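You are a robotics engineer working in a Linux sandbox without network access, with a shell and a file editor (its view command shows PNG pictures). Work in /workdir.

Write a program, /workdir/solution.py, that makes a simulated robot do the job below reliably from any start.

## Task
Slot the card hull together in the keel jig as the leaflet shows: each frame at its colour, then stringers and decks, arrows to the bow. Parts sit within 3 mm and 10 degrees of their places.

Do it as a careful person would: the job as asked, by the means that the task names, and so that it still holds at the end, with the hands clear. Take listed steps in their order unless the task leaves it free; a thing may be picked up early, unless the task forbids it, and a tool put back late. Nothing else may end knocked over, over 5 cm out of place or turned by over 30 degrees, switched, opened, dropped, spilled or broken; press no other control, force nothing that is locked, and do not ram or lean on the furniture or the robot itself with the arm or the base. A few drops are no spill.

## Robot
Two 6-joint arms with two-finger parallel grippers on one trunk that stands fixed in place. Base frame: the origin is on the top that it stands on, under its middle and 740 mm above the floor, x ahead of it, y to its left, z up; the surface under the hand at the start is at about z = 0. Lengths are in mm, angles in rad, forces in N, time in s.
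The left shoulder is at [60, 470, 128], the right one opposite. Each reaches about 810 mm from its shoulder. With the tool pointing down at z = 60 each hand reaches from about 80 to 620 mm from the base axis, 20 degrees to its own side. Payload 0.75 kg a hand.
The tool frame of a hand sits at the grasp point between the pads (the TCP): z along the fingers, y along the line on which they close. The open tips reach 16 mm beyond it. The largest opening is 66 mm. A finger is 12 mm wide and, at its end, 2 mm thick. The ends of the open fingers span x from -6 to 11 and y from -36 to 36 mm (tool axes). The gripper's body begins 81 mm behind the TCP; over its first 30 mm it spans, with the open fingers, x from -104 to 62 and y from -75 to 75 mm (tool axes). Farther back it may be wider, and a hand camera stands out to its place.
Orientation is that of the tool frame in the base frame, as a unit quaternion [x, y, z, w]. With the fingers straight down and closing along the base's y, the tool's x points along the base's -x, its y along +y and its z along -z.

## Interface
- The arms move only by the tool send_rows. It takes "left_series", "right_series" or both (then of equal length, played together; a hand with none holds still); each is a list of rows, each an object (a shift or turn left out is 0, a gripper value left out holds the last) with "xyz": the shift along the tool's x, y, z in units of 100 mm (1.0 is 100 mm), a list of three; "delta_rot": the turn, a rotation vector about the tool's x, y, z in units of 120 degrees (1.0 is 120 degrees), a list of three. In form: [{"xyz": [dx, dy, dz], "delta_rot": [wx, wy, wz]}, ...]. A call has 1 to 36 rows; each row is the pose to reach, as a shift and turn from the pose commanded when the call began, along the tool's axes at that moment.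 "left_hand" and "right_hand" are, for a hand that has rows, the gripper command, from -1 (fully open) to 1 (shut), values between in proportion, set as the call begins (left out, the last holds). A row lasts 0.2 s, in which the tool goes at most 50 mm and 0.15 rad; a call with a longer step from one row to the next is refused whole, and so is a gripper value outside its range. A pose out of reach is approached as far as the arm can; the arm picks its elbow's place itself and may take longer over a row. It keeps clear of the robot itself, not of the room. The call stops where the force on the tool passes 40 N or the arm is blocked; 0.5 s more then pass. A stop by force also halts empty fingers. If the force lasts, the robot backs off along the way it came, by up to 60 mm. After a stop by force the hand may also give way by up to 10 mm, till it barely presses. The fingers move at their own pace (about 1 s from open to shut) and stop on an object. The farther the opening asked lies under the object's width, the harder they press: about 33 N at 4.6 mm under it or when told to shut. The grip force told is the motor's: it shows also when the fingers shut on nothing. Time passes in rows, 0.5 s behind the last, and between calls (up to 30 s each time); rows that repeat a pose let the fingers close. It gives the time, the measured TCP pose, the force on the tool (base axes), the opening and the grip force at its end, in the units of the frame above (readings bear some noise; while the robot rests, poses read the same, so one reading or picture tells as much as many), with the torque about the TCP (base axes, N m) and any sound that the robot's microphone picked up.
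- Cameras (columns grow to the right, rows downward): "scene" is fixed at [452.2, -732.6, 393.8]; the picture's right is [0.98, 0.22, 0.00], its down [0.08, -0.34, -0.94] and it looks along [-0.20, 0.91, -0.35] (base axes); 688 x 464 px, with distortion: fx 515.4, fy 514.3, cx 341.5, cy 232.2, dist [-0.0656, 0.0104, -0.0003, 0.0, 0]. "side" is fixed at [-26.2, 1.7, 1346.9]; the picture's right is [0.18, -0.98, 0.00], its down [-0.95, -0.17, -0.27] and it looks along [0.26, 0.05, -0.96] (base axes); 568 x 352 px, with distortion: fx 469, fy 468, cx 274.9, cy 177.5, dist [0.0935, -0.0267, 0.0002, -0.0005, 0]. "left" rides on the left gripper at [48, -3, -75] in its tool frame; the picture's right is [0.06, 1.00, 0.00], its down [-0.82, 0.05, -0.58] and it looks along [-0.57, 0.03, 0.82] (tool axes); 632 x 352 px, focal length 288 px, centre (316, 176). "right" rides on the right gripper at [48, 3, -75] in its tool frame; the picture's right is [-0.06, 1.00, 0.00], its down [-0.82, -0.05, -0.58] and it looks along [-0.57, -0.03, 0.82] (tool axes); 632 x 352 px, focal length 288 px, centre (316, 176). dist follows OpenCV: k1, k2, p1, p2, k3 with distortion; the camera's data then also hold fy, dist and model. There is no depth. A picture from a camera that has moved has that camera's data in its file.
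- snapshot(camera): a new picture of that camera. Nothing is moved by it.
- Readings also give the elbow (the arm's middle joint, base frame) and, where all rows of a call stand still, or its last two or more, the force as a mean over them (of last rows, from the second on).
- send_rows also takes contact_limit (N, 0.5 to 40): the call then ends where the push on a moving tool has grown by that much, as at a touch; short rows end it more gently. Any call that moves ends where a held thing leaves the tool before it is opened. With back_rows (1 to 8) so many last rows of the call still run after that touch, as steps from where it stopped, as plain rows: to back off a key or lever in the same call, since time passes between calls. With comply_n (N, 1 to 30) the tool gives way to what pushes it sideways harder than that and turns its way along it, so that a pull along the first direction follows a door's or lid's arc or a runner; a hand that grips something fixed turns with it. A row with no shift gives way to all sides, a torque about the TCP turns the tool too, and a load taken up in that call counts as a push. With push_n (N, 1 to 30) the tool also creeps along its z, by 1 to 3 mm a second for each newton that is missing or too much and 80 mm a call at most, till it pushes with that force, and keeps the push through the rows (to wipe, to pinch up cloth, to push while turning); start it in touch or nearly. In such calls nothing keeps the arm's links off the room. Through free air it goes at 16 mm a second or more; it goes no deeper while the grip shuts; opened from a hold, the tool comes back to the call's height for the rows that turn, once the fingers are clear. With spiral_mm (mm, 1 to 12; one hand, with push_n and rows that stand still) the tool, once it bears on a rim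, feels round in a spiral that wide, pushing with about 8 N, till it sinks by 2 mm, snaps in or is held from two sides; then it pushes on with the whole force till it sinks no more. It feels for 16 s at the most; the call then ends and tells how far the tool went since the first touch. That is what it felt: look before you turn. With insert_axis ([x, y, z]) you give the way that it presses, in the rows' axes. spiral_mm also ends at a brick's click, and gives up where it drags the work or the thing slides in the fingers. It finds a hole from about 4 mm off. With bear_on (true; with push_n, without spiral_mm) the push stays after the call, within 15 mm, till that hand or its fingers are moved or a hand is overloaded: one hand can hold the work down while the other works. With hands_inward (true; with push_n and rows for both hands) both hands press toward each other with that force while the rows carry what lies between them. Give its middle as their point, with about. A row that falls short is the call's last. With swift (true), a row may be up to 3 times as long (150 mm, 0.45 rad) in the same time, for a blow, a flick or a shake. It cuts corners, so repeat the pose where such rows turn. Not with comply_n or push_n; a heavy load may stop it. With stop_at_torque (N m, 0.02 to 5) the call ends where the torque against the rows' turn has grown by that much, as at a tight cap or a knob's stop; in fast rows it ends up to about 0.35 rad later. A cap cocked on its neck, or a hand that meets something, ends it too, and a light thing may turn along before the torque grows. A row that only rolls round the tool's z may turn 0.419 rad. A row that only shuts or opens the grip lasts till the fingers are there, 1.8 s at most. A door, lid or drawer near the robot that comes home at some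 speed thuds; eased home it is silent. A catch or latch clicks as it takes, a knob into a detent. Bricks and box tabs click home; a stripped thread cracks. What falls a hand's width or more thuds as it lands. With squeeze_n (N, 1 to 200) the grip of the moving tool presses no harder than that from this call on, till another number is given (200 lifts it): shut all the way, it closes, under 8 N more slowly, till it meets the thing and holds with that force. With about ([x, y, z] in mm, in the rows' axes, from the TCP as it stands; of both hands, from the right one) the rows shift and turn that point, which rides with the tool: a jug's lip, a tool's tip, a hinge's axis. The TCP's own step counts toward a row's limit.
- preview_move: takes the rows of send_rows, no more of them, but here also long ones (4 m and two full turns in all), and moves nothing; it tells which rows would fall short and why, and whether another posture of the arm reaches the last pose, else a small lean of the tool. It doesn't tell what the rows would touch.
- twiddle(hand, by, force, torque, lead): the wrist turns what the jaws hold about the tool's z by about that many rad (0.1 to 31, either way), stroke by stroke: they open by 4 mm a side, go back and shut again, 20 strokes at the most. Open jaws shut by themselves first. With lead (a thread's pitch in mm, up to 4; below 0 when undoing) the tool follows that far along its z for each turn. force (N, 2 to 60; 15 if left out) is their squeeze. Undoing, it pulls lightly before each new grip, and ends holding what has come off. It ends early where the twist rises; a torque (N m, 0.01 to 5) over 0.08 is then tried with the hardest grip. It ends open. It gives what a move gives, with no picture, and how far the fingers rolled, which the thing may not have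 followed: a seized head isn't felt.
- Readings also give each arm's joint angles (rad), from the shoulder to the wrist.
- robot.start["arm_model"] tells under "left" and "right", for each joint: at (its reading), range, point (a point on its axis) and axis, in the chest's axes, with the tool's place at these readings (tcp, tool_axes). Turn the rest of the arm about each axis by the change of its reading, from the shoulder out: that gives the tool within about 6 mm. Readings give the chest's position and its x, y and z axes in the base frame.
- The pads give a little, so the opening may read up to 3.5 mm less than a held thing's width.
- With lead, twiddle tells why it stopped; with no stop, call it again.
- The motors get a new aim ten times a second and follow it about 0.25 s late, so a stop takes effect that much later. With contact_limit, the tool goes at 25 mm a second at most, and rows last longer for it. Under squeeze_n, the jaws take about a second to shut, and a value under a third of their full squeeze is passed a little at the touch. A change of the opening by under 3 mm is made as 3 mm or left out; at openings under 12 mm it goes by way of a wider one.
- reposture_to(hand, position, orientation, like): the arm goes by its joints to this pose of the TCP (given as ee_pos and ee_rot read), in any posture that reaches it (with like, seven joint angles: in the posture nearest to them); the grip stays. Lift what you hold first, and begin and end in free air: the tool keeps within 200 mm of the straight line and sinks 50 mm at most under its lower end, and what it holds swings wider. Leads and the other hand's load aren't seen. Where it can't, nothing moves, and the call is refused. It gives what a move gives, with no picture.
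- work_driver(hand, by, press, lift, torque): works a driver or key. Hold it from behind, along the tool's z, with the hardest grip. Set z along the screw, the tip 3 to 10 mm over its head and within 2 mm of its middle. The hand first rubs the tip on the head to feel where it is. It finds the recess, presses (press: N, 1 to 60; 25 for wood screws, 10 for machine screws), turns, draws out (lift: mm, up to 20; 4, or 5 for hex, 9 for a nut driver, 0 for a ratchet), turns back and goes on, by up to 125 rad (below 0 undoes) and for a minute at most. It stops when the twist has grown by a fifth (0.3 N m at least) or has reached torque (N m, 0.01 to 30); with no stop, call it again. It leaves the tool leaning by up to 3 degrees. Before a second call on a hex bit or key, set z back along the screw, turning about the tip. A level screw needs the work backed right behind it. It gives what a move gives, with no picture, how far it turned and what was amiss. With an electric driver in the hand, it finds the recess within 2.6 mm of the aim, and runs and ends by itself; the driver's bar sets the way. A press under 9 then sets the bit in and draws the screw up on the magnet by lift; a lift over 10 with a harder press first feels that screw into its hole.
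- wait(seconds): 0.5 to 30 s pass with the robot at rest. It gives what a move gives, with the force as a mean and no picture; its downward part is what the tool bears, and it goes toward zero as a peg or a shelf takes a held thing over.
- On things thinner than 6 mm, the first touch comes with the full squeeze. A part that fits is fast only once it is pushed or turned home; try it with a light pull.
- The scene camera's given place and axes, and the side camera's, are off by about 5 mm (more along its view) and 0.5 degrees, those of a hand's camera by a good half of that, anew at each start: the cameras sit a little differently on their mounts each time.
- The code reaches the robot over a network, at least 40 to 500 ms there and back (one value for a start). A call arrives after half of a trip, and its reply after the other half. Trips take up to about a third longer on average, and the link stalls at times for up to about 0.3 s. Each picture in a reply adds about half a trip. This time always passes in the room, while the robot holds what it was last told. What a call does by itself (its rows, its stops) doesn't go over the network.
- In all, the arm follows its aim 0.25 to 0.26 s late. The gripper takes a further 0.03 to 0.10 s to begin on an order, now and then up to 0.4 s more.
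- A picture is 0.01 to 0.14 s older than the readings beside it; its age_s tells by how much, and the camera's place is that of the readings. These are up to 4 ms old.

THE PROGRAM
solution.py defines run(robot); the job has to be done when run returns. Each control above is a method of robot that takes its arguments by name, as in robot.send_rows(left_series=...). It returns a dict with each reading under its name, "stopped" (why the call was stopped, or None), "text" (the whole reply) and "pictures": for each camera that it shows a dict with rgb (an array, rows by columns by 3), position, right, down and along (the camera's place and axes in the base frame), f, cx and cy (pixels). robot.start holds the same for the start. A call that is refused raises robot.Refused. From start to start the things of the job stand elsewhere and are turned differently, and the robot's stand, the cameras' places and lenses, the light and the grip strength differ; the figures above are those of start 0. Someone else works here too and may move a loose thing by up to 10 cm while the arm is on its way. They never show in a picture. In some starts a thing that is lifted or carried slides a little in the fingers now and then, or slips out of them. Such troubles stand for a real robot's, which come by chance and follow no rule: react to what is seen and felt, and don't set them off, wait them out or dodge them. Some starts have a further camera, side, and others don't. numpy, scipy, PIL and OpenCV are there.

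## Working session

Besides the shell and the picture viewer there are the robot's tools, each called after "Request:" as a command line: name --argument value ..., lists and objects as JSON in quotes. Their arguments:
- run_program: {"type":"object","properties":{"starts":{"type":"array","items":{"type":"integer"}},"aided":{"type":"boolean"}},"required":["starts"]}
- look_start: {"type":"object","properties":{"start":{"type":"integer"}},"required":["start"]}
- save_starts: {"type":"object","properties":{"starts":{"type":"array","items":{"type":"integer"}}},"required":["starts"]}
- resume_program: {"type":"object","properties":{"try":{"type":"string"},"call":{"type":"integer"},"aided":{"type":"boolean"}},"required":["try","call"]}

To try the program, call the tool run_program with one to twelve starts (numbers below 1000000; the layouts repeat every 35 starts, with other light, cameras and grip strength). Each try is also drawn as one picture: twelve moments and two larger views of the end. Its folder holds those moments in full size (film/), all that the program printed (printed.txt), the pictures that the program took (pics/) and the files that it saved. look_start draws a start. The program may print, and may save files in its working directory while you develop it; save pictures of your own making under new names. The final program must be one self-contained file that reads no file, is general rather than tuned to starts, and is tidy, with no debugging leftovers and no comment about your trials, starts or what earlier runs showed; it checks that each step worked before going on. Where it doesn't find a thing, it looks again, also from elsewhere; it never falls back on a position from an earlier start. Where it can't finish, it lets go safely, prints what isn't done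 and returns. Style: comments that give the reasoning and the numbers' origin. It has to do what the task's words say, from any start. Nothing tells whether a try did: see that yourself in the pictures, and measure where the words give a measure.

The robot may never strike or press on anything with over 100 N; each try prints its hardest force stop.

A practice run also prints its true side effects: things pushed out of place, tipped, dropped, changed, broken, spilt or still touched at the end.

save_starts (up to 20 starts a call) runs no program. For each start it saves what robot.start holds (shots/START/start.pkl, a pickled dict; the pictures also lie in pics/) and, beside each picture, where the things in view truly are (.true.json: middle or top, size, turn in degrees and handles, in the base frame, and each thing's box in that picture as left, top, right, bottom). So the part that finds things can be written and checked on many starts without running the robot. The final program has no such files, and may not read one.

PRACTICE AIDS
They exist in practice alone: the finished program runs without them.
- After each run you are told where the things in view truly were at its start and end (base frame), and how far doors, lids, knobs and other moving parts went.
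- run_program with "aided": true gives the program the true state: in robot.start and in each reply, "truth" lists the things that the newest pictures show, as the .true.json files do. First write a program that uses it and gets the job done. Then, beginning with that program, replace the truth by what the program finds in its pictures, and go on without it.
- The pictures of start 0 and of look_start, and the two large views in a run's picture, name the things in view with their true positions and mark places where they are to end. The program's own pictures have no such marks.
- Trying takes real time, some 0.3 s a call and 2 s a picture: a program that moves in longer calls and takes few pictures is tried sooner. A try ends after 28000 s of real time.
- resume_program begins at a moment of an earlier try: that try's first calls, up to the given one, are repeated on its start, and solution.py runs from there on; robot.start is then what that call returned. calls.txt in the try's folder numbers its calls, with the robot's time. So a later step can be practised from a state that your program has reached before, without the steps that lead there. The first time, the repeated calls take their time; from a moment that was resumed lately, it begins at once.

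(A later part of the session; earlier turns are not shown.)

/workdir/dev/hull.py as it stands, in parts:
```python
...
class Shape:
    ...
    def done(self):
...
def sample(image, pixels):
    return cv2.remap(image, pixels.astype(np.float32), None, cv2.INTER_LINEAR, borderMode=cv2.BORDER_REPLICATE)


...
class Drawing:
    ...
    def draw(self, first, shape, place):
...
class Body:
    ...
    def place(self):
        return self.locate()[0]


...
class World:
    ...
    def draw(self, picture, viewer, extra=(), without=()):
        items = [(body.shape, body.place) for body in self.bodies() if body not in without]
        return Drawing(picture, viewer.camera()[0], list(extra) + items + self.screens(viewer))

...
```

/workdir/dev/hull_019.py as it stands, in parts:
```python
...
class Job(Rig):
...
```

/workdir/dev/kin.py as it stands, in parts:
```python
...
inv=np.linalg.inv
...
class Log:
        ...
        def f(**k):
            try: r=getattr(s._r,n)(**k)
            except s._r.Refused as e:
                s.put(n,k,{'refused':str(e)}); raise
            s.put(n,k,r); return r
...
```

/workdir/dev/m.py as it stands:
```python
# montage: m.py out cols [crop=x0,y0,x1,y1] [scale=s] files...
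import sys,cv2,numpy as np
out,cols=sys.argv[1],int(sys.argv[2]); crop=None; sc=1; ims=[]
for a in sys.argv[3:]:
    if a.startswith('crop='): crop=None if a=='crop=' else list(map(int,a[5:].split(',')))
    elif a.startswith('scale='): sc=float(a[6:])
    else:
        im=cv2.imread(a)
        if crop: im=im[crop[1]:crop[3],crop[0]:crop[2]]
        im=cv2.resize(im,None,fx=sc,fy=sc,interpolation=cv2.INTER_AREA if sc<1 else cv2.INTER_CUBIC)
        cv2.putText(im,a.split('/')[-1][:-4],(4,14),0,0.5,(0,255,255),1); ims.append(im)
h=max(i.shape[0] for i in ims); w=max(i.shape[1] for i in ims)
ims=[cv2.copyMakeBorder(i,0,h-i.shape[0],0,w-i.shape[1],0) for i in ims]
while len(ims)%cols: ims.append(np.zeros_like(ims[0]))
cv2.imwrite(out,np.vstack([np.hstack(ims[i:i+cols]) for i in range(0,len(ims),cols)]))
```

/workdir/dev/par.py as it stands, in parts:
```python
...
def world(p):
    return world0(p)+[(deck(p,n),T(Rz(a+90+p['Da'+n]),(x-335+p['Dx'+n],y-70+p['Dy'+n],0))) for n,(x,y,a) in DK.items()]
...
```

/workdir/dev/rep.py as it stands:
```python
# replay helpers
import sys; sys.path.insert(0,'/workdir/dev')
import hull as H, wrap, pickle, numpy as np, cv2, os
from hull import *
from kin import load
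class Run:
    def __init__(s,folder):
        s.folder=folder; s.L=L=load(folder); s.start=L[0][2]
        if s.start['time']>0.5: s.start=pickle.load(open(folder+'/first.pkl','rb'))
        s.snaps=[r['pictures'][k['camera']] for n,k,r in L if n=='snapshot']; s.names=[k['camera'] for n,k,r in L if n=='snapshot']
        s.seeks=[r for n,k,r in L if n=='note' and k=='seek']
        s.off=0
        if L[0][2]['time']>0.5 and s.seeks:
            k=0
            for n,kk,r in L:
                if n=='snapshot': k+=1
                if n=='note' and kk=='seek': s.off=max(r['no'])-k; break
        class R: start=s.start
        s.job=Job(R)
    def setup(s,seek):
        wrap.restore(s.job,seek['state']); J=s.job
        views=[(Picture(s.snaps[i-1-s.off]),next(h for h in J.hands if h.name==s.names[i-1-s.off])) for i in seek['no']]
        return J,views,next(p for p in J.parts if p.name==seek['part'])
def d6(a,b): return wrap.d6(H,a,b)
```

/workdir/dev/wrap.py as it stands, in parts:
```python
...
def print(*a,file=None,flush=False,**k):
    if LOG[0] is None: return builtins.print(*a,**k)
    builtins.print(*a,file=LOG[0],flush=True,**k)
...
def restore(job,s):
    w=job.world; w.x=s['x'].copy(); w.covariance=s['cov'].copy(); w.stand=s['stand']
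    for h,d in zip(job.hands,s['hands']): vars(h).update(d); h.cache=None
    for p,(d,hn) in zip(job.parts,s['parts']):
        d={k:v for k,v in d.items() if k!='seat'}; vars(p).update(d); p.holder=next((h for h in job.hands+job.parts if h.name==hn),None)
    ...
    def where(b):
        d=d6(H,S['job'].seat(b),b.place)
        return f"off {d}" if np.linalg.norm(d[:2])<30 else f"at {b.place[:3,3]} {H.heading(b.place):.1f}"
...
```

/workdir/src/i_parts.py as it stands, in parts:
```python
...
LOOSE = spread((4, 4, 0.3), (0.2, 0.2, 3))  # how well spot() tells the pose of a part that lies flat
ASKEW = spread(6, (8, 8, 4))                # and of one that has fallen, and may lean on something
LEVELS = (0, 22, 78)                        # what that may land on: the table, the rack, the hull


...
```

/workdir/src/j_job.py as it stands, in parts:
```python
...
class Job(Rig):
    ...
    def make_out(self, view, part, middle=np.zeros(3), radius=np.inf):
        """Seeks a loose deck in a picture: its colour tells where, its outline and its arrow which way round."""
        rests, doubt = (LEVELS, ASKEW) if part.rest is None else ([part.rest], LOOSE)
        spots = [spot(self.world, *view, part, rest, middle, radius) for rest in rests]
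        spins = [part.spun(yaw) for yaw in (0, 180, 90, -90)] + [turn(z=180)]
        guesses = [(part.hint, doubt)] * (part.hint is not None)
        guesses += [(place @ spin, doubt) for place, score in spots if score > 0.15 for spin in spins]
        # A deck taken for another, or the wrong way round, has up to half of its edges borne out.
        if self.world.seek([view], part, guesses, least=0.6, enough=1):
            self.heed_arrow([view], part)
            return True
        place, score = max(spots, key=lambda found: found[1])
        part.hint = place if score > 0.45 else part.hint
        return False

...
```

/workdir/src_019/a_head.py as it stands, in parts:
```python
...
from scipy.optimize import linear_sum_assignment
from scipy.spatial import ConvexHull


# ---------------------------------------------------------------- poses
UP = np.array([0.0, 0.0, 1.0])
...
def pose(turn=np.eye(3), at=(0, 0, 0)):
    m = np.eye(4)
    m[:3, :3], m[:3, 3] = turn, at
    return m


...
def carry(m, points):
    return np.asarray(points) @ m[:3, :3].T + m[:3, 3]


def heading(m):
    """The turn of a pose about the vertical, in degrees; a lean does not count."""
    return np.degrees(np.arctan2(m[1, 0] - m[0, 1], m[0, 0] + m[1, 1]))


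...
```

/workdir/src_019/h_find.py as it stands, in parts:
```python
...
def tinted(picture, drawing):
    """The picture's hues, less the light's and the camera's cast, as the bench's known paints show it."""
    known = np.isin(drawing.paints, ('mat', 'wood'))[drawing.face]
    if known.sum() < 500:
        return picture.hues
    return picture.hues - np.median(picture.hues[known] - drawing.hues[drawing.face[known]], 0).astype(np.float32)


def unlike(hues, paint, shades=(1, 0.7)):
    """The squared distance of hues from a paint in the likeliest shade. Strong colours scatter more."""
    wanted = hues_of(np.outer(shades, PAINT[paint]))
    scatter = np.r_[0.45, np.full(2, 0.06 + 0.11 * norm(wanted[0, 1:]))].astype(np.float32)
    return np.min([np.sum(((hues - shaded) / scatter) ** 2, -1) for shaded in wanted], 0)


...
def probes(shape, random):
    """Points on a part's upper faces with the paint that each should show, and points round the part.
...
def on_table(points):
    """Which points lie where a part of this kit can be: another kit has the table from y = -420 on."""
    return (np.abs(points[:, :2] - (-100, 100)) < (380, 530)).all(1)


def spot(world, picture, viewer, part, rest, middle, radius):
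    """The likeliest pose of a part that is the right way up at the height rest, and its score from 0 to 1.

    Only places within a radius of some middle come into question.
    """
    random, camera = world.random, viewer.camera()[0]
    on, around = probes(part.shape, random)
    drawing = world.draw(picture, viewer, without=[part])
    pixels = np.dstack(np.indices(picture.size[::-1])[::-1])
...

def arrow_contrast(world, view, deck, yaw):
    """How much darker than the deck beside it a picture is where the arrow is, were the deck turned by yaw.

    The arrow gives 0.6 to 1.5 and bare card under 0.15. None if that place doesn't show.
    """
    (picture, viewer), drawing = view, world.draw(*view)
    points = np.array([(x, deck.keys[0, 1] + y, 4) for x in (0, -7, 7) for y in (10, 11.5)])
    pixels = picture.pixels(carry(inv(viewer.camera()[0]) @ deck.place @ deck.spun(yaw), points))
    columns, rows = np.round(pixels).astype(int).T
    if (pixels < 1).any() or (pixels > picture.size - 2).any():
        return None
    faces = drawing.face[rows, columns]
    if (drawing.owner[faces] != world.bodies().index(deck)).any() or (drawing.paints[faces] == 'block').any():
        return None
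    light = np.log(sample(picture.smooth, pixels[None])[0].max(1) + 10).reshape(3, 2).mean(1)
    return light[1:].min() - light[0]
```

View /workdir/v/a.png

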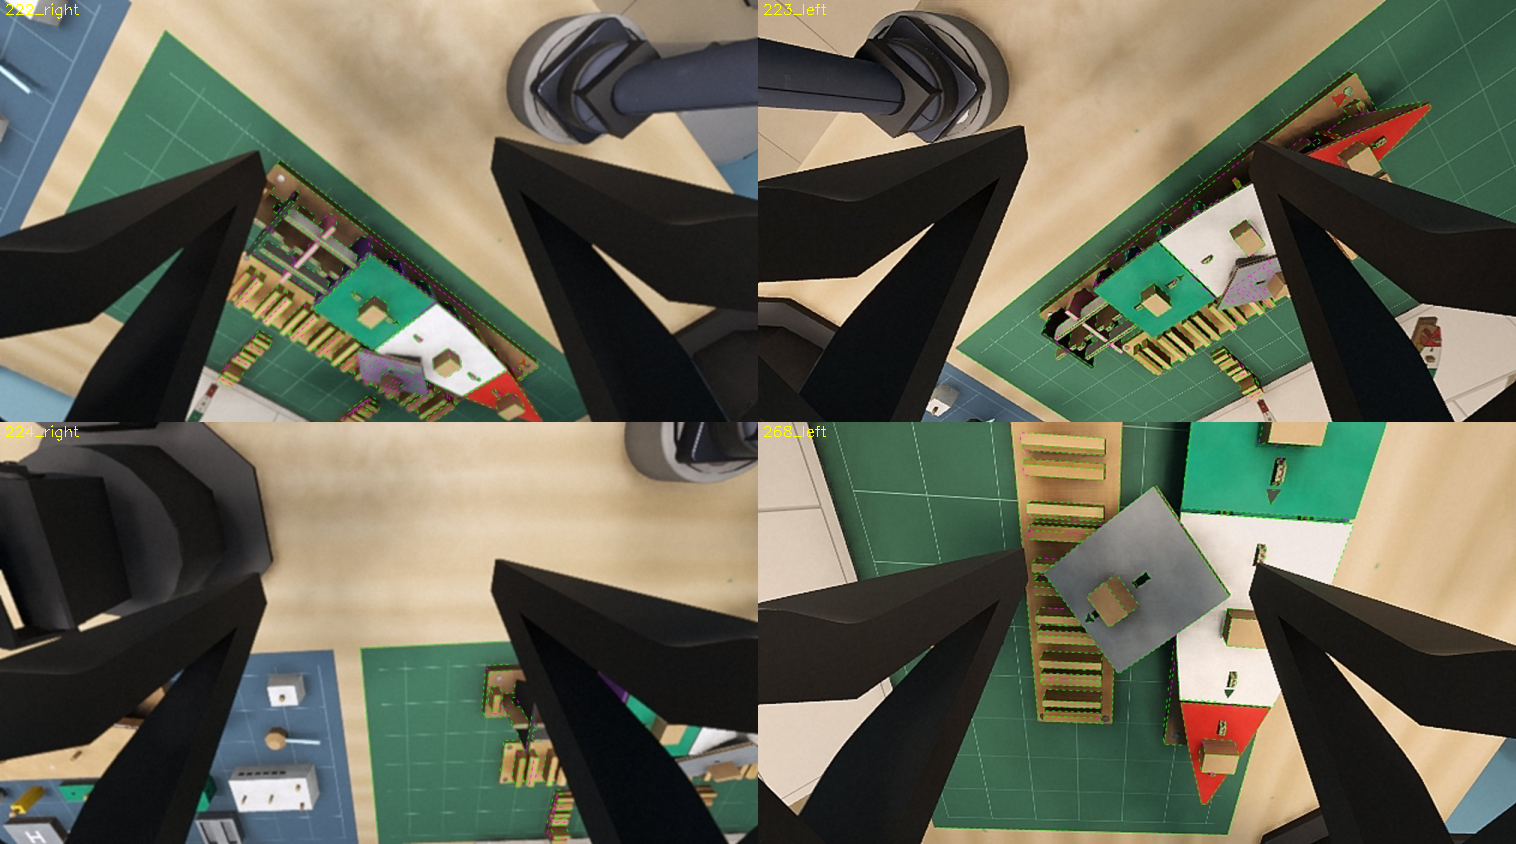

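```bash
cd /workdir && python3 - <<'E'
def sub(f,a,b):
    s=open(f).read(); assert s.count(a)==1,(f,a,s.count(a)); open(f,'w').write(s.replace(a,b))
s=open('src/h_find.py').read()
a=s.index('def spot('); b=s.index('def arrow_contrast')
s=s[:a]+'''def spot(world, picture, viewer, part, rest, lean, middle, radius):
    """The likeliest pose of a part that is the right way up on the height rest, and its score from 0 to 1.

    It may lean on something by up to lean. Only places within a radius of some middle come into question.
    """
    random, camera = world.random, viewer.camera()[0]
    on, around = probes(part.shape, random)
    drawing = world.draw(picture, viewer, without=[part])
    pixels = np.dstack(np.indices(picture.size[::-1])[::-1])
    rays = np.insert((pixels - picture.centre) / picture.focal, 2, 1, 2) @ camera[:3, :3].T
    # Where the model shows something higher than what the part lies on, the part can't show.
    hues, hidden = tinted(picture, drawing), rays[..., 2] > (rest + 2 - camera[2, 3]) * drawing.near
    hidden[[0, -1]] = hidden[:, [0, -1]] = True
    likes = [np.where(hidden, 0, np.exp(-0.25 * unlike(hues, paint))).astype(np.float32) for paint in on]
    # The main paint must not go on round the part; where that can't be seen, it counts half.
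    tests = list(zip(likes, on.values())) + [(np.where(hidden, 0.5, 1 - likes[0]).astype(np.float32), around)]
    rays = rays[(likes[0] > 0.4) & (rays[..., 2] < -1e-3)]
    rays /= rays[:, 2:]  # each now rises by 1
    spots = camera[:3, 3] + rays * (rest - camera[2, 3])
    near = on_table(spots) & (norm((spots - middle)[:, :2], axis=1) < radius)
    rays = rays[near][np.unique(np.round(spots[near] / 3), axis=0, return_index=True)[1]]
    if len(rays) < 20:
        return None, 0.0

    def laid(guesses):
        """The turns and origins for rows of x, y, a lean about both, and a yaw. Its low edge is some 50 out."""
        leans, yaws = (Rotation.from_rotvec(guesses[:, 2:] * axes) for axes in ((1, 1, 0), UP))
        return (leans * yaws).as_matrix(), np.c_[guesses[:, :2], rest + 50 * np.sin(leans.magnitude())]

    def share(layer, points):
        return sample(layer, picture.pixels(carry(inv(camera), points @ turns.swapaxes(1, 2) + origins[:, None]))).mean(1)

    # Each first guess lays some point of the part on a pixel of its paint, turned any way. The best breed.
    guesses = random.uniform(-1, 1, (6000, 5)) * (0, 0, lean, lean, np.pi)
    turns, origins = laid(guesses)
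    points = origins + np.einsum('nij,nj->ni', turns, random.choice(tests[0][1], len(guesses)))
    guesses[:, :2] = (camera[:3, 3] + random.choice(rays, len(guesses)) * (points[:, 2:] - camera[2, 3]) - points)[:, :2]
    for size in (8, 8, 6, 6, 4, 3, 2, 1.5, 1, 0):
        turns, origins = laid(guesses)
        shares = [share(*test) for test in tests]
        score = (shares[0] + shares[-1] - 1) * (0.5 + 0.5 * shares[-2])
        best = np.argsort(-score)[:80]
        guesses = np.tile(guesses[best], (12, 1))
        guesses[80:] += random.normal(size=guesses[80:].shape) * size * (1, 1, lean / 60, lean / 60, 1 / 50)
    return pose(turns[best[0]], origins[best[0]]), score.max()


'''+s[b:]
open('src/h_find.py','w').write(s)
sub('src/a_head.py','''from scipy.spatial import ConvexHull
''','''from scipy.spatial import ConvexHull
from scipy.spatial.transform import Rotation
''')
sub('src/j_job.py','''        rests, doubt = (LEVELS, ASKEW) if part.rest is None else ([part.rest], LOOSE)
        spots = [spot(self.world, *view, part, rest, middle, radius) for rest in rests]
''','''        lies, doubt = (FALLS, ASKEW) if part.rest is None else ([(part.rest, 0)], LOOSE)
        spots = [spot(self.world, *view, part, rest, lean, middle, radius) for rest, lean in lies]
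''')
sub('src/i_parts.py','''LEVELS = (0, 22, 78)                        # what that may land on: the table, the rack, the hull
''','''# That lands on the table, the rack or the hull, and lies flat there or leans by up to some 40 degrees.
FALLS = list(itertools.product((0, 22, 78), (0, 0.7)))
''')
E
./build.sh; cd dev; cat > t20.py <<'E'
# replay make_out on every survey picture of a run
from rep import *
import time
np.set_printoptions(suppress=True,linewidth=220,precision=1); cv2.setNumThreads(1)
R=Run('../runs/'+sys.argv[1]); lo,hi=int(sys.argv[2]),int(sys.argv[3]); done=set()
for s in R.seeks:
    if len(s['no'])!=1 or 'deck' not in s['part'] or not lo<=s['no'][0]<=hi or (s['no'][0],s['part']) in done: continue
    done.add((s['no'][0],s['part'])); J,views,p=R.setup(s)
    if p.anchor is not None: continue
    p.hint=None; t=time.time(); sc=[]
    def spot1(*a,f=spot): r=f(*a); sc.append(round(float(r[1]),2)); return r
    H.spot=spot1
    ok=J.make_out(views[0],p)
    print(s['no'][0],p.name[:5],sc,ok and (p.place[:3,3],round(heading(p.place)),round(np.degrees(np.arccos(p.place[2,2])))),p.hint is not None and p.hint[:3,3],f'{time.time()-t:.1f}s',flush=True)
E
python3 t20.py 020_start1212 219 268
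```

```text
219 stern [0.11, 0.15, 0.46, 0.57, 0.48, 0.52] (array([-45.6,  34.2,  48.7]), -46, 26) False 3.6s
220 stern [0.09, 0.22, 0.38, 0.6, 0.42, 0.52] (array([-31.4,  22. ,  26.8]), -43, 21) False 4.2s
221 stern [0.02, 0.25, 0.38, 0.59, 0.41, 0.4] False [-35.5  13.3  64.9] 4.1s
222 stern [0.16, 0.24, 0.3, 0.59, 0.28, 0.59] (array([-44.6,  32.7,  51. ]), -49, 26) False 5.0s
223 stern [0.11, 0.17, 0.11, 0.5, 0.28, 0.46] False [-51.4  -6.6  56.7] 3.9s
224 stern [0.28, 0.29, 0.29, 0.34, 0.32, 0.35] False False 3.7s
225 stern [0.24, 0.32, 0.24, 0.3, 0.21, 0.33] False False 3.1s
226 stern [0.13, 0.21, 0.32, 0.4, 0.16, 0.29] False False 3.8s
227 stern [0.29, 0.33, 0.28, 0.3, 0.22, 0.31] False False 3.7s
228 stern [0.04, 0.23, 0.08, 0.36, 0.16, 0.2] False False 3.3s
229 stern [0.03, 0.09, 0.13, 0.33, 0.22, 0.27] False False 2.6s
230 stern [0.1, 0.16, 0.12, 0.25, 0.23, 0.29] False False 2.1s
231 stern [0.07, 0.07, 0.07, 0.09, 0.05, 0.11] False False 1.1s
232 stern [0.0, 0.0, 0.02, 0.13, 0.11, 0.26] False False 1.5s
233 stern [0.0, 0.0, 0.17, 0.62, 0.26, 0.54] False [-57.6  29.5  58.5] 3.3s
234 stern [0.0, 0.0, 0.03, 0.17, 0.04, 0.12] False False 1.3s
235 stern [0.08, 0.22, 0.14, 0.29, 0.23, 0.35] False False 2.9s
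236 stern [0.17, 0.24, 0.13, 0.18, 0.07, 0.1] False False 2.6s
237 stern [0.3, 0.26, 0.3, 0.21, 0.19, 0.21] False False 3.4s
238 stern [0.08, 0.34, 0.07, 0.23, 0.25, 0.31] False False 2.6s
239 stern [0.07, 0.08, 0.07, 0.08, 0.05, 0.07] False False 1.1s
240 stern [0.34, 0.31, 0.31, 0.31, 0.0, 0.0] False False 2.0s
241 stern [0.1, 0.11, 0.09, 0.09, 0.08, 0.1] False False 1.1s
242 stern [0.08, 0.12, 0.08, 0.14, 0.08, 0.12] False False 1.2s
243 stern [0.21, 0.31, 0.22, 0.29, 0.2, 0.29] False False 4.3s
244 stern [0.12, 0.19, 0.13, 0.43, 0.22, 0.47] False [-100.4   15.1  105. ] 3.6s
245 stern [0.06, 0.09, 0.06, 0.07, 0.06, 0.16] False False 1.5s
246 stern [0.03, 0.11, 0.27, 0.56, 0.2, 0.25] False [-18.3  54.   67.4] 2.6s
247 stern [0.28, 0.29, 0.27, 0.22, 0.21, 0.29] False False 3.6s
248 stern [0.08, 0.15, 0.07, 0.14, 0.11, 0.15] False False 2.1s
249 stern [0.16, 0.22, 0.28, 0.7, 0.34, 0.64] (array([-49.5,  28. ,  56.7]), -48, 27) False 5.0s
250 stern [-0.04, 0.07, 0.24, 0.5, 0.29, 0.47] False [-42.7   9.4  62.4] 3.8s
251 stern [0.06, 0.11, 0.3, 0.71, 0.41, 0.6] (array([-42.2,  31.8,  48.1]), -46, 27) False 3.7s
252 stern [-0.04, 0.15, 0.41, 0.66, 0.32, 0.46] (array([-45.6,  31.1,  51.5]), -46, 27) False 3.7s
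253 stern [0.28, 0.3, 0.3, 0.32, 0.03, 0.12] False False 2.5s
254 stern [0.08, 0.18, 0.17, 0.25, 0.26, 0.3] False False 3.6s
255 stern [0.02, 0.09, 0.09, 0.15, 0.12, 0.19] False False 7.9s
256 stern [0.18, 0.23, 0.09, 0.19, 0.04, 0.09] False False 2.5s
257 stern [0.2, 0.32, 0.13, 0.59, 0.26, 0.32] False [-57.9  34.9  58.4] 4.1s
258 stern [0.09, 0.09, 0.09, 0.09, 0.08, 0.1] False False 1.0s
259 stern [0.1, 0.41, 0.1, 0.28, 0.25, 0.27] False False 2.5s
260 stern [0.24, 0.28, 0.29, 0.19, 0.15, 0.27] False False 3.1s
261 stern [0.0, 0.0, 0.0, 0.0, 0.06, 0.1] False False 0.6s
262 stern [0.08, 0.28, 0.08, 0.18, 0.22, 0.43] False False 3.2s
263 stern [0.33, 0.35, 0.26, 0.36, 0.0, 0.0] False False 1.8s
264 stern [0.11, 0.25, 0.15, 0.3, 0.23, 0.35] False False 2.7s
265 stern [0.07, 0.12, 0.1, 0.14, 0.09, 0.11] False False 1.1s
266 stern [0.29, 0.34, 0.29, 0.31, 0.18, 0.3] False False 3.9s
267 stern [0.19, 0.24, 0.39, 0.56, 0.34, 0.45] False [-49.6  29.2  57. ] 17.6s
268 stern [0.1, 0.32, 0.54, 0.62, 0.48, 0.54] (array([-46.4,  31.8,  51. ]), -46, 27) False 3.7s
```

```bash
cd /workdir && python3 dev/m.py v/a.png 2 scale=.6 runs/020_start1212/ov/22[01]_*.jpg runs/020_start1212/ov/250_*.jpg runs/020_start1212/ov/267_*.jpg
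```

```text
(no output)
```

View /workdir/v/a.png

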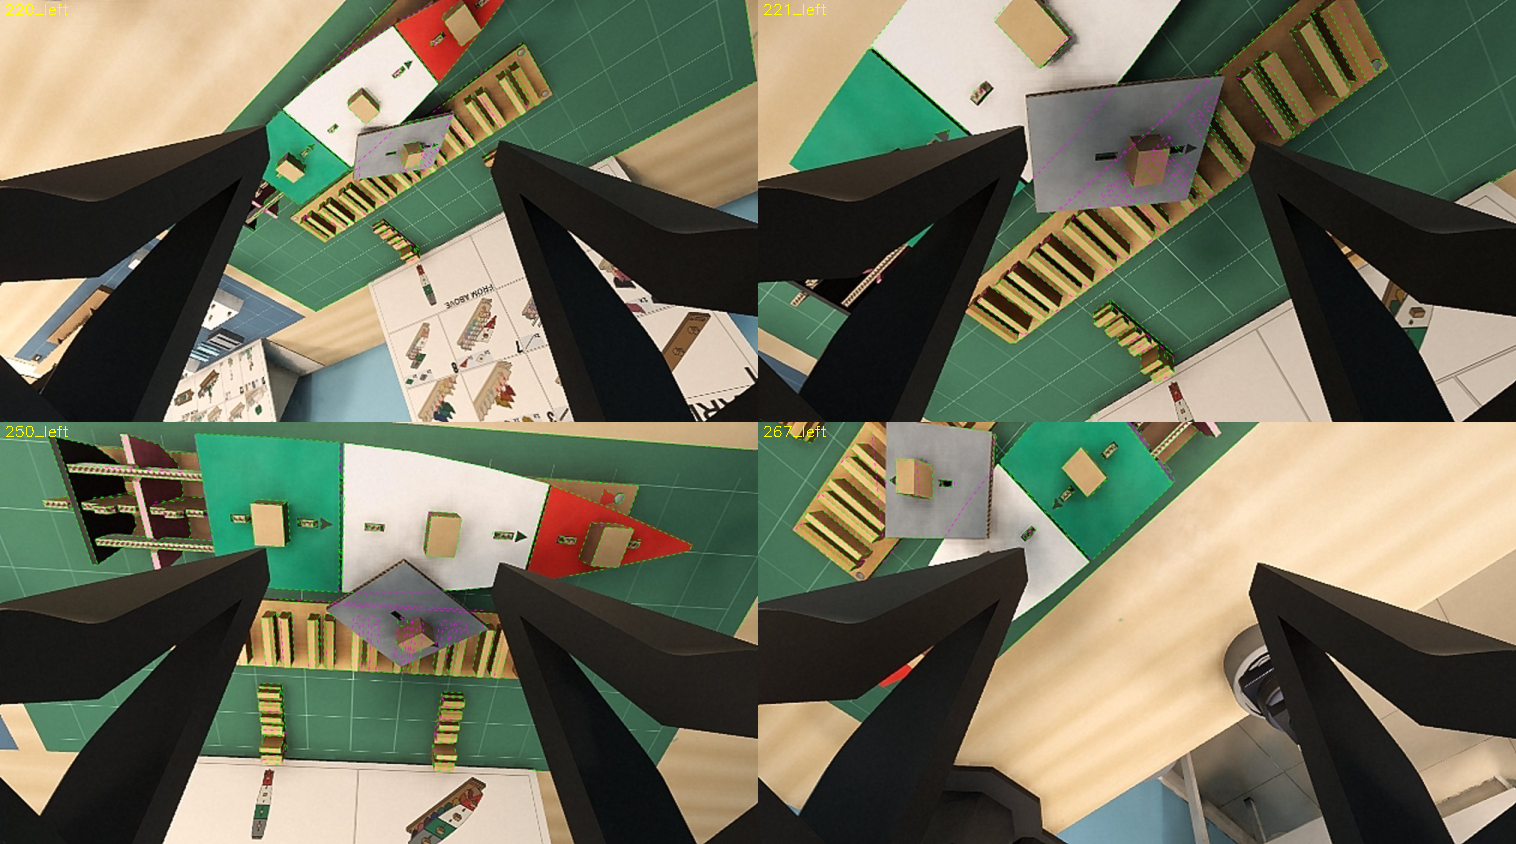

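```bash
cd /workdir && sed -n '/^class Drawing/,/def edges/p' src/c_view.py && python3 - <<'E'
def sub(f,a,b):
    s=open(f).read(); assert s.count(a)==1,(f,a,s.count(a)); open(f,'w').write(s.replace(a,b))
sub('src/h_find.py','''    # Where the model shows something higher than what the part lies on, the part can't show.
    hues, hidden = tinted(picture, drawing), rays[..., 2] > (rest + 2 - camera[2, 3]) * drawing.near
    hidden[[0, -1]] = hidden[:, [0, -1]] = True
    likes = [np.where(hidden, 0, np.exp(-0.25 * unlike(hues, paint))).astype(np.float32) for paint in on]
    # The main paint must not go on round the part; where that can't be seen, it counts half.
    tests = list(zip(likes, on.values())) + [(np.where(hidden, 0.5, 1 - likes[0]).astype(np.float32), around)]
    rays = rays[(likes[0] > 0.4) & (rays[..., 2] < -1e-3)]
''','''    hues, cover = tinted(picture, drawing), drawing.near.astype(np.float32)
    cover[[0, -1]] = cover[:, [0, -1]] = 1  # what is outside the picture is hidden too
    likes = [np.exp(-0.25 * unlike(hues, paint)) for paint in on]
    # The main paint must not go on round the part; where that is hidden, it counts half.
    tests = [(like, points, 0) for like, points in zip(likes, on.values())] + [(1 - likes[0], around, 0.5)]
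    rays = rays[(likes[0] > 0.4) & (rays[..., 2] < np.minimum((rest + 2 - camera[2, 3]) * cover, -1e-3))]
''')
sub('src/h_find.py','''    def share(layer, points):
        return sample(layer, picture.pixels(carry(inv(camera), points @ turns.swapaxes(1, 2) + origins[:, None]))).mean(1)
''','''    def share(layer, points, if_hidden):
        points = carry(inv(camera), points @ turns.swapaxes(1, 2) + origins[:, None])
        pixels = picture.pixels(points)
        return np.where(sample(cover, pixels) * points[..., 2] > 1, if_hidden, sample(layer, pixels)).mean(1)
''')
E
./build.sh; cd dev; python3 t20.py 020_start1212 219 268 | grep -v "False False"
```

```text
class Drawing:
    """What a camera would see of some shapes: the face and its nearness (1 / depth) at each pixel."""

    def __init__(self, picture, camera, items):
        self.picture = picture
        self.items = [(shape, inv(camera) @ place) for shape, place in items]
        self.firsts = np.cumsum([0] + [len(shape.faces) for shape, _ in items])
        self.face = np.full(picture.size[::-1], -1, np.int32)
        self.near = np.zeros(picture.size[::-1], np.float32)
        for first, (shape, place) in zip(self.firsts, self.items):
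            self.draw(first, shape, place)
        # The last entry of each table stands for the pixels that show nothing.
        lit = [shape.colours * (0.6 + 0.4 * np.clip(shape.normals @ place[2, :3], -0.3, 1))[:, None] for shape, place in items]
        self.hues = hues_of(np.vstack(lit + [(0, 0, 0)]))
        self.paints = np.array([paint for shape, _ in items for paint in shape.paints] + ['none'])
        self.owner = np.r_[np.repeat(np.arange(len(items)), np.diff(self.firsts)), -1]

    def draw(self, first, shape, place):
        picture, heads = self.picture, shape.cuts[:-1]
        corners, normals = carry(place, shape.corners), shape.normals @ place[:3, :3].T
        planes, pixels = np.sum(normals * corners[heads], 1), picture.pixels(corners)
        nearest, farthest = np.minimum.reduceat(corners[:, 2], heads), np.maximum.reduceat(corners[:, 2], heads)
        inside = ((np.maximum.reduceat(pixels, heads) > 0) & (np.minimum.reduceat(pixels, heads) < picture.size)).all(1)
        xs, ys = (((np.arange(n) - c) / picture.focal).astype(np.float32) for n, c in zip(picture.size, picture.centre))
        for k in np.flatnonzero((planes < -0.5) & (farthest > NEAR) & (inside | (nearest < NEAR))):
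            own = slice(*shape.cuts[k:k + 2])
            outline = pixels[own] if nearest[k] >= NEAR else picture.pixels(cut_near(corners[own]))
            x0, y0 = np.maximum(outline.min(0), 0).astype(int)
            x1, y1 = np.minimum(outline.max(0) + 2, picture.size).astype(int)
            if x1 <= x0 or y1 <= y0:
                continue
            mask = np.zeros((y1 - y0, x1 - x0), np.uint8)
            cv2.fillPoly(mask, [np.round((outline - (x0, y0)) * 16).astype(np.int32)], 1, shift=4)
            a, b, c = (normals[k] / (planes[k] + shape.lifts[k])).tolist()
            near = np.minimum(a * xs[x0:x1] + (b * ys[y0:y1, None] + c), 1 / max(float(nearest[k]) - 2, NEAR))
            mask = mask.view(bool) & (near > self.near[y0:y1, x0:x1])
            np.copyto(self.near[y0:y1, x0:x1], near, where=mask)
            self.face[y0:y1, x0:x1][mask] = first + k

    def surface(self, pitch):
        """Pixels on a grid that show a known paint: their faces, and their points in the camera's axes."""
        rows, columns = np.nonzero((self.paints != 'none')[self.face[::pitch, ::pitch]])
        rows, columns = rows * pitch, columns * pitch
        rays = np.c_[(np.c_[columns, rows] - self.picture.centre) / self.picture.focal, np.ones(len(rows))]
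        return self.face[rows, columns], rays / self.near[rows, columns, None]

    def edges(self, index, pitch=5.0):
219 stern [0.11, 0.43, 0.46, 0.63, 0.48, 0.55] (array([-45.9,  33.7,  49.3]), -46, 27) False 3.9s
220 stern [0.12, 0.51, 0.37, 0.62, 0.38, 0.52] (array([-48.8,  32.3,  56.8]), -47, 28) False 4.3s
221 stern [0.03, 0.41, 0.59, 0.55, 0.39, 0.46] (array([-46.2,  30.8,  51.1]), -46, 27) False 4.1s
222 stern [0.19, 0.24, 0.25, 0.64, 0.3, 0.61] (array([-41.9,  35.2,  48. ]), -47, 27) False 4.9s
233 stern [0.0, 0.0, 0.2, 0.69, 0.35, 0.47] (array([-46.5,  30.7,  53.2]), -46, 28) False 3.3s
244 stern [0.1, 0.19, 0.12, 0.55, 0.19, 0.44] False [-54.8  -9.8  61.8] 3.7s
246 stern [0.04, 0.53, 0.4, 0.56, 0.21, 0.3] (array([-45. ,  25.3,  34.4]), -42, 20) False 3.1s
249 stern [0.17, 0.22, 0.43, 0.76, 0.38, 0.65] (array([-42.9,  34.2,  49.2]), -47, 27) False 4.9s
250 stern [-0.03, 0.44, 0.32, 0.49, 0.35, 0.43] False [-36.3  11.4  64.5] 4.1s
251 stern [0.06, 0.24, 0.32, 0.64, 0.41, 0.65] False [-89.3  28.1 109.5] 4.4s
252 stern [-0.03, 0.54, 0.36, 0.58, 0.42, 0.54] (array([-45. ,  31.1,  50.5]), -46, 27) False 4.4s
257 stern [0.13, 0.31, 0.18, 0.53, 0.25, 0.37] False [-52.6  48.1  52.4] 4.4s
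259 stern [0.11, 0.37, 0.12, 0.42, 0.23, 0.45] False [142.8 146.2 123.8] 2.6s
262 stern [0.1, 0.13, 0.08, 0.21, 0.27, 0.47] False [-148.1  -20.6   96.8] 2.7s
267 stern [0.16, 0.62, 0.41, 0.57, 0.4, 0.48] False [-53.6  31.3  43.2] 12.6s
268 stern [0.14, 0.49, 0.54, 0.63, 0.41, 0.52] (array([-46.4,  31.8,  51.2]), -46, 27) False 3.7s
```

```bash
cd /workdir/dev && cat > t21.py <<'E'
# old against new make_out on single-picture deck searches
import sys; sys.path.insert(0,'.')
from rep import *
import hull_019 as O, time
cv2.setNumThreads(1); np.set_printoptions(suppress=True,linewidth=220,precision=1)
for f in sys.argv[1:]:
    R=Run('../runs/'+f); done=set()
    class S: start=R.start
    JO=O.Job(S); n=same=0
    for s in R.seeks:
        if len(s['no'])!=1 or 'deck' not in s['part'] or (s['no'][0],s['part']) in done: continue
        done.add((s['no'][0],s['part'])); J,views,p=R.setup(s)
        if p.anchor is not None: continue
        p.hint=None; ok=J.make_out(views[0],p)
        wrap.restore(JO,s['state']); q=next(x for x in JO.parts if x.name==p.name); q.hint=None
        ok0=JO.make_out((views[0][0],JO.hands[J.hands.index(views[0][1])]),q); n+=1
        d=ok and ok0 and d6(p.place,q.place)
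        if ok==ok0 and (not ok or np.abs(d).max()<3): same+=1
        else: print(f,s['no'],p.name,'new',ok and p.place[:3,3],p.hint is not None,'old',ok0 and q.place[:3,3],q.hint is not None,d,flush=True)
    print(f,n,same,flush=True)
E
(python3 t21.py 018_start0 018_start23 018_start25 018_start26 016_start22 > /tmp/a.txt &  python3 t21.py 018_start27 018_start30 020_start707 016_start24 016_start28 016_start31 016_start33 016_start34 016_start6 > /tmp/b.txt; wait); cat /tmp/a.txt /tmp/b.txt
```

```text
018_start0 20 20
018_start23 16 16
018_start25 20 20
018_start26 21 21
016_start22 [244] stern deck new [-102.7   18.5   80.7] False old [-101.1   18.4   79.2] False [ 1.6 -0.1 -1.5 -5.4 -5.3 -5. ]
016_start22 [245] stern deck new [-44.   76.8  44.1] False old [ 0.8 72.1 17.6] False [ 44.9  -4.7 -26.5  37.7 -20.2  54.2]
016_start22 [248] stern deck new False True old [-103.    19.7   80.8] False False
016_start22 [252] stern deck new False False old [-101.   20.   81.] False False
016_start22 55 51
018_start27 [168] stern deck new False False old [-213.6  308.9    0. ] False False
018_start27 16 15
018_start30 18 18
020_start707 [181] middle deck new False False old [-225.2 -161.2    0.1] False False
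020_start707 25 24
016_start24 21 21
016_start28 [269] stern deck new False False old [-269.3  178.7    0.1] False False
016_start28 60 59
016_start31 [149] stern deck new [-130.3  324.1    0. ] False old False True False
016_start31 20 19
016_start33 20 20
016_start34 [149] stern deck new False True old [-261.   106.4    0. ] False False
016_start34 17 16
016_start6 [31] stern deck new False False old [-141.4  338.9   -0. ] False False
016_start6 18 17
```

```bash
cd /workdir/dev && cat > t22.py <<'E'
import sys; sys.path.insert(0,'.')
from rep import *
import hull_019 as O
cv2.setNumThreads(1)
for a in sys.argv[1:]:
    f,no,name=a.split(':'); R=Run('../runs/'+f)
    class S: start=R.start
    JO=O.Job(S); s=[s for s in R.seeks if s['no']==[int(no)] and name in s['part']][0]; A=B=''
    for k in range(8):
        J,views,p=R.setup(s); p.hint=None; J.world.random=np.random.default_rng(k); A+='x' if J.make_out(views[0],p) else 'h' if p.hint is not None else '.'
        wrap.restore(JO,s['state']); q=next(x for x in JO.parts if x.name==p.name); q.hint=None; JO.world.random=np.random.default_rng(k)
        B+='x' if JO.make_out((views[0][0],JO.hands[J.hands.index(views[0][1])]),q) else 'h' if q.hint is not None else '.'
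    print(a,'new',A,'old',B,flush=True)
E
(python3 t22.py 016_start22:248:stern 016_start22:252:stern 018_start27:168:stern 020_start707:181:middle > /tmp/a.txt &  python3 t22.py 016_start28:269:stern 016_start31:149:stern 016_start34:149:stern 016_start6:31:stern > /tmp/b.txt; wait); cat /tmp/a.txt /tmp/b.txt
```

```text
016_start22:248:stern new ..x.hh.. old ......xx
016_start22:252:stern new x....x.. old .x......
018_start27:168:stern new ......xx old ......xx
020_start707:181:middle new xxxxxxxx old xxxxxxxx
016_start28:269:stern new .x.x..x. old .x.x..x.
016_start31:149:stern new xxx.xxxx old xxx.xxxx
016_start34:149:stern new h..hh..h old xx.x..x.
016_start6:31:stern new .....x.. old ....xx..
```

```bash
cd /workdir && awk 'length>120{print FILENAME":"FNR": "$0}' src/*.py; sed -n '/def slopes/,/^class Drawing/p;/def edges(self/,$p' src/c_view.py
```

```text
src/c_view.py:95:         lit = [shape.colours * (0.6 + 0.4 * np.clip(shape.normals @ place[2, :3], -0.3, 1))[:, None] for shape, place in items]
src/c_view.py:160:         told = (self.paints[left] != 'none') & (self.paints[right] != 'none') & (self.paints[left] != self.paints[right])
src/d_world.py:145:         points, wanted = points[chosen].astype(np.float32), (drawing.hues[faces[chosen]] * (0.3, 1, 1)).astype(np.float32)
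src/e_hand.py:15:         self.points, axes = carry(chest, np.array(model['point'])[JOINTS]), np.array(model['axis'])[JOINTS] @ chest[:3, :3].T
src/g_rig.py:22:         return [balls(other, other.tool, other.q)] + [balls_of(p, p.place) for p in self.world.parts if p.holder is other]
src/g_rig.py:59:             rows = [dict(xyz=(m[:3, 3] / 100).tolist(), delta_rot=(np.degrees(rotation_vector(m[:3, :3])) / 120).tolist())
src/h_find.py:96:     guesses[:, :2] = (camera[:3, 3] + random.choice(rays, len(guesses)) * (points[:, 2:] - camera[2, 3]) - points)[:, :2]
src/j_job.py:159:             guesses = [(place @ shift(*by), spread((1.5, 1.5, 0.3), 0.7)) for by in part.strays] + [(place, spread(4, 3))]
    def slopes(self, points, normals):
        """How far the pictures of points move along the normals under a twist in the camera's axes."""
        j = self.focal / points[:, 2:] * np.c_[normals, -np.sum(normals * points[:, :2], 1) / points[:, 2]]
        return np.c_[j, np.cross(points, j)]

    def steps(self, pixels, normals, expected, reach):
        """The four likeliest steps of colour within reach along each normal: offsets and weights.

        expected holds the step that the model predicts, or zeros where it can't tell.
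        """
        t = np.arange(-reach - 1, reach + 1.01, 0.5)
        line = pixels[:, None] + t[:, None] * normals[:, None]
        beside = (normals[:, ::-1] * (1.2, -1.2))[:, None]
        colour = sum(sample(self.smooth, line + k * beside) for k in (-1, 0, 1)) / 3
        rise = colour[:, 4:] - colour[:, :-4]
        # Hue counts for more than brightness, which shadows change too.
        relative = rise / (cv2.blur(colour, (9, 1))[:, 2:-2] + 10) @ HUES.T * (0.5, 1.5, 1.5)
        expected = expected * (0.3, 1.5, 1.5)
        size, wanted = norm(relative, axis=2), norm(expected, axis=1, keepdims=True)
        likeness = np.einsum('nsk,nk->ns', relative, expected) / np.maximum(size * wanted, 1e-9)
        weight = np.where(wanted > 0.2, np.clip(1.2 * likeness + 0.3, 0, 1), 0.5) * size**2 / (size**2 + 0.12**2)
        height = norm(rise @ HUES.T * (0.7, 1.3, 1.3), axis=2)
        a, b, c = height[:, :-2], height[:, 1:-1], height[:, 2:]
        weight = np.where((b >= a) & (b > c), weight[:, 1:-1], 0)
        offset = t[3:-3] + np.clip(0.25 * (a - c) / np.minimum(a - 2 * b + c, -1e-9), -0.5, 0.5)
        best = np.argsort(-weight, 1)[:, :4]
        return np.take_along_axis(offset, best, 1), np.take_along_axis(weight, best, 1)


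def match(offsets, weights, width):
    """Shares each model edge out among the steps near it. Gives where it is drawn to, and how firmly."""
    share = weights * np.exp(-0.5 * (offsets / width) ** 2)
    total = share.sum(1)
    return (share * offsets).sum(1) / np.maximum(total, 1e-9), total / (total + 0.15)


class Drawing:
    def edges(self, index, pitch=5.0):
        """Points on the visible edges of one item: in its own axes, as pixels, with the edges' normals
        in the picture, the steps of colour to expect there and the number of points on the same edge."""
        (shape, place), picture = self.items[index], self.picture
        a, b = carry(place, shape.starts), carry(place, shape.ends)
        normals = shape.normals[shape.between]
        facing = np.sum(normals @ place[:3, :3].T * a[:, None], 2) < 0
        marked = (np.sum(normals[:, 0] * normals[:, 1], 1) < 0.8) | (shape.between[:, 0] == shape.between[:, 1])
        shown = np.flatnonzero(((facing[:, 0] != facing[:, 1]) | (facing[:, 0] & marked))
                               & (np.maximum(a[:, 2], b[:, 2]) > NEAR))
        a, b = a[shown], b[shown]
        depth = b[:, 2:] - a[:, 2:]
        cut = a + (b - a) * (NEAR - a[:, 2:]) / np.where(np.abs(depth) < 1e-9, 1e-9, depth)
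        a, b = np.where(a[:, 2:] < NEAR, cut, a), np.where(b[:, 2:] < NEAR, cut, b)
        start, run = picture.pixels(a), picture.pixels(b) - picture.pixels(a)
        length = norm(run, axis=1)
        count = np.where(length < 3.5, 0, np.maximum(1, (length - 2) // pitch)).astype(int)
        i = np.repeat(np.arange(len(shown)), count)
        along = (np.arange(len(i)) - np.repeat(np.cumsum(count) - count, count) + 0.5) / count[i]
        pixels = start[i] + run[i] * along[:, None]
        inside = ((pixels > 3) & (pixels < picture.size - 4)).all(1)
        i, along, pixels = i[inside], along[inside], pixels[inside]
        across = run[i, ::-1] * (-1, 1) / length[i, None]
        along = along / b[i, 2] / (along / b[i, 2] + (1 - along) / a[i, 2])  # from the picture into space
        points = a[i] + (b - a)[i] * along[:, None]
        # An edge shows if one of its own faces lies beside it, and nothing nearer on the other side.
        sides = [tuple(np.round(pixels + k * across).astype(int).T[::-1]) for k in (-1.6, 1.6)]
        left, right = (self.face[side] for side in sides)
        own = [(shape.between[shown[i]] + self.firsts[index] == face[:, None]).any(1) for face in (left, right)]
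        behind = [self.near[side] < 1 / (0.97 * points[:, 2] - 2) for side in sides]
        seen = (left != right) & (own[0] | own[1]) & (own[0] | behind[0]) & (own[1] | behind[1])
        told = (self.paints[left] != 'none') & (self.paints[right] != 'none') & (self.paints[left] != self.paints[right])
        expected = (self.hues[right] - self.hues[left]) * told[:, None]
        fellows = np.bincount(i[seen], minlength=len(shown))[i]
        return [v[seen] for v in (carry(inv(place), points), pixels, across, expected, fellows)]
```

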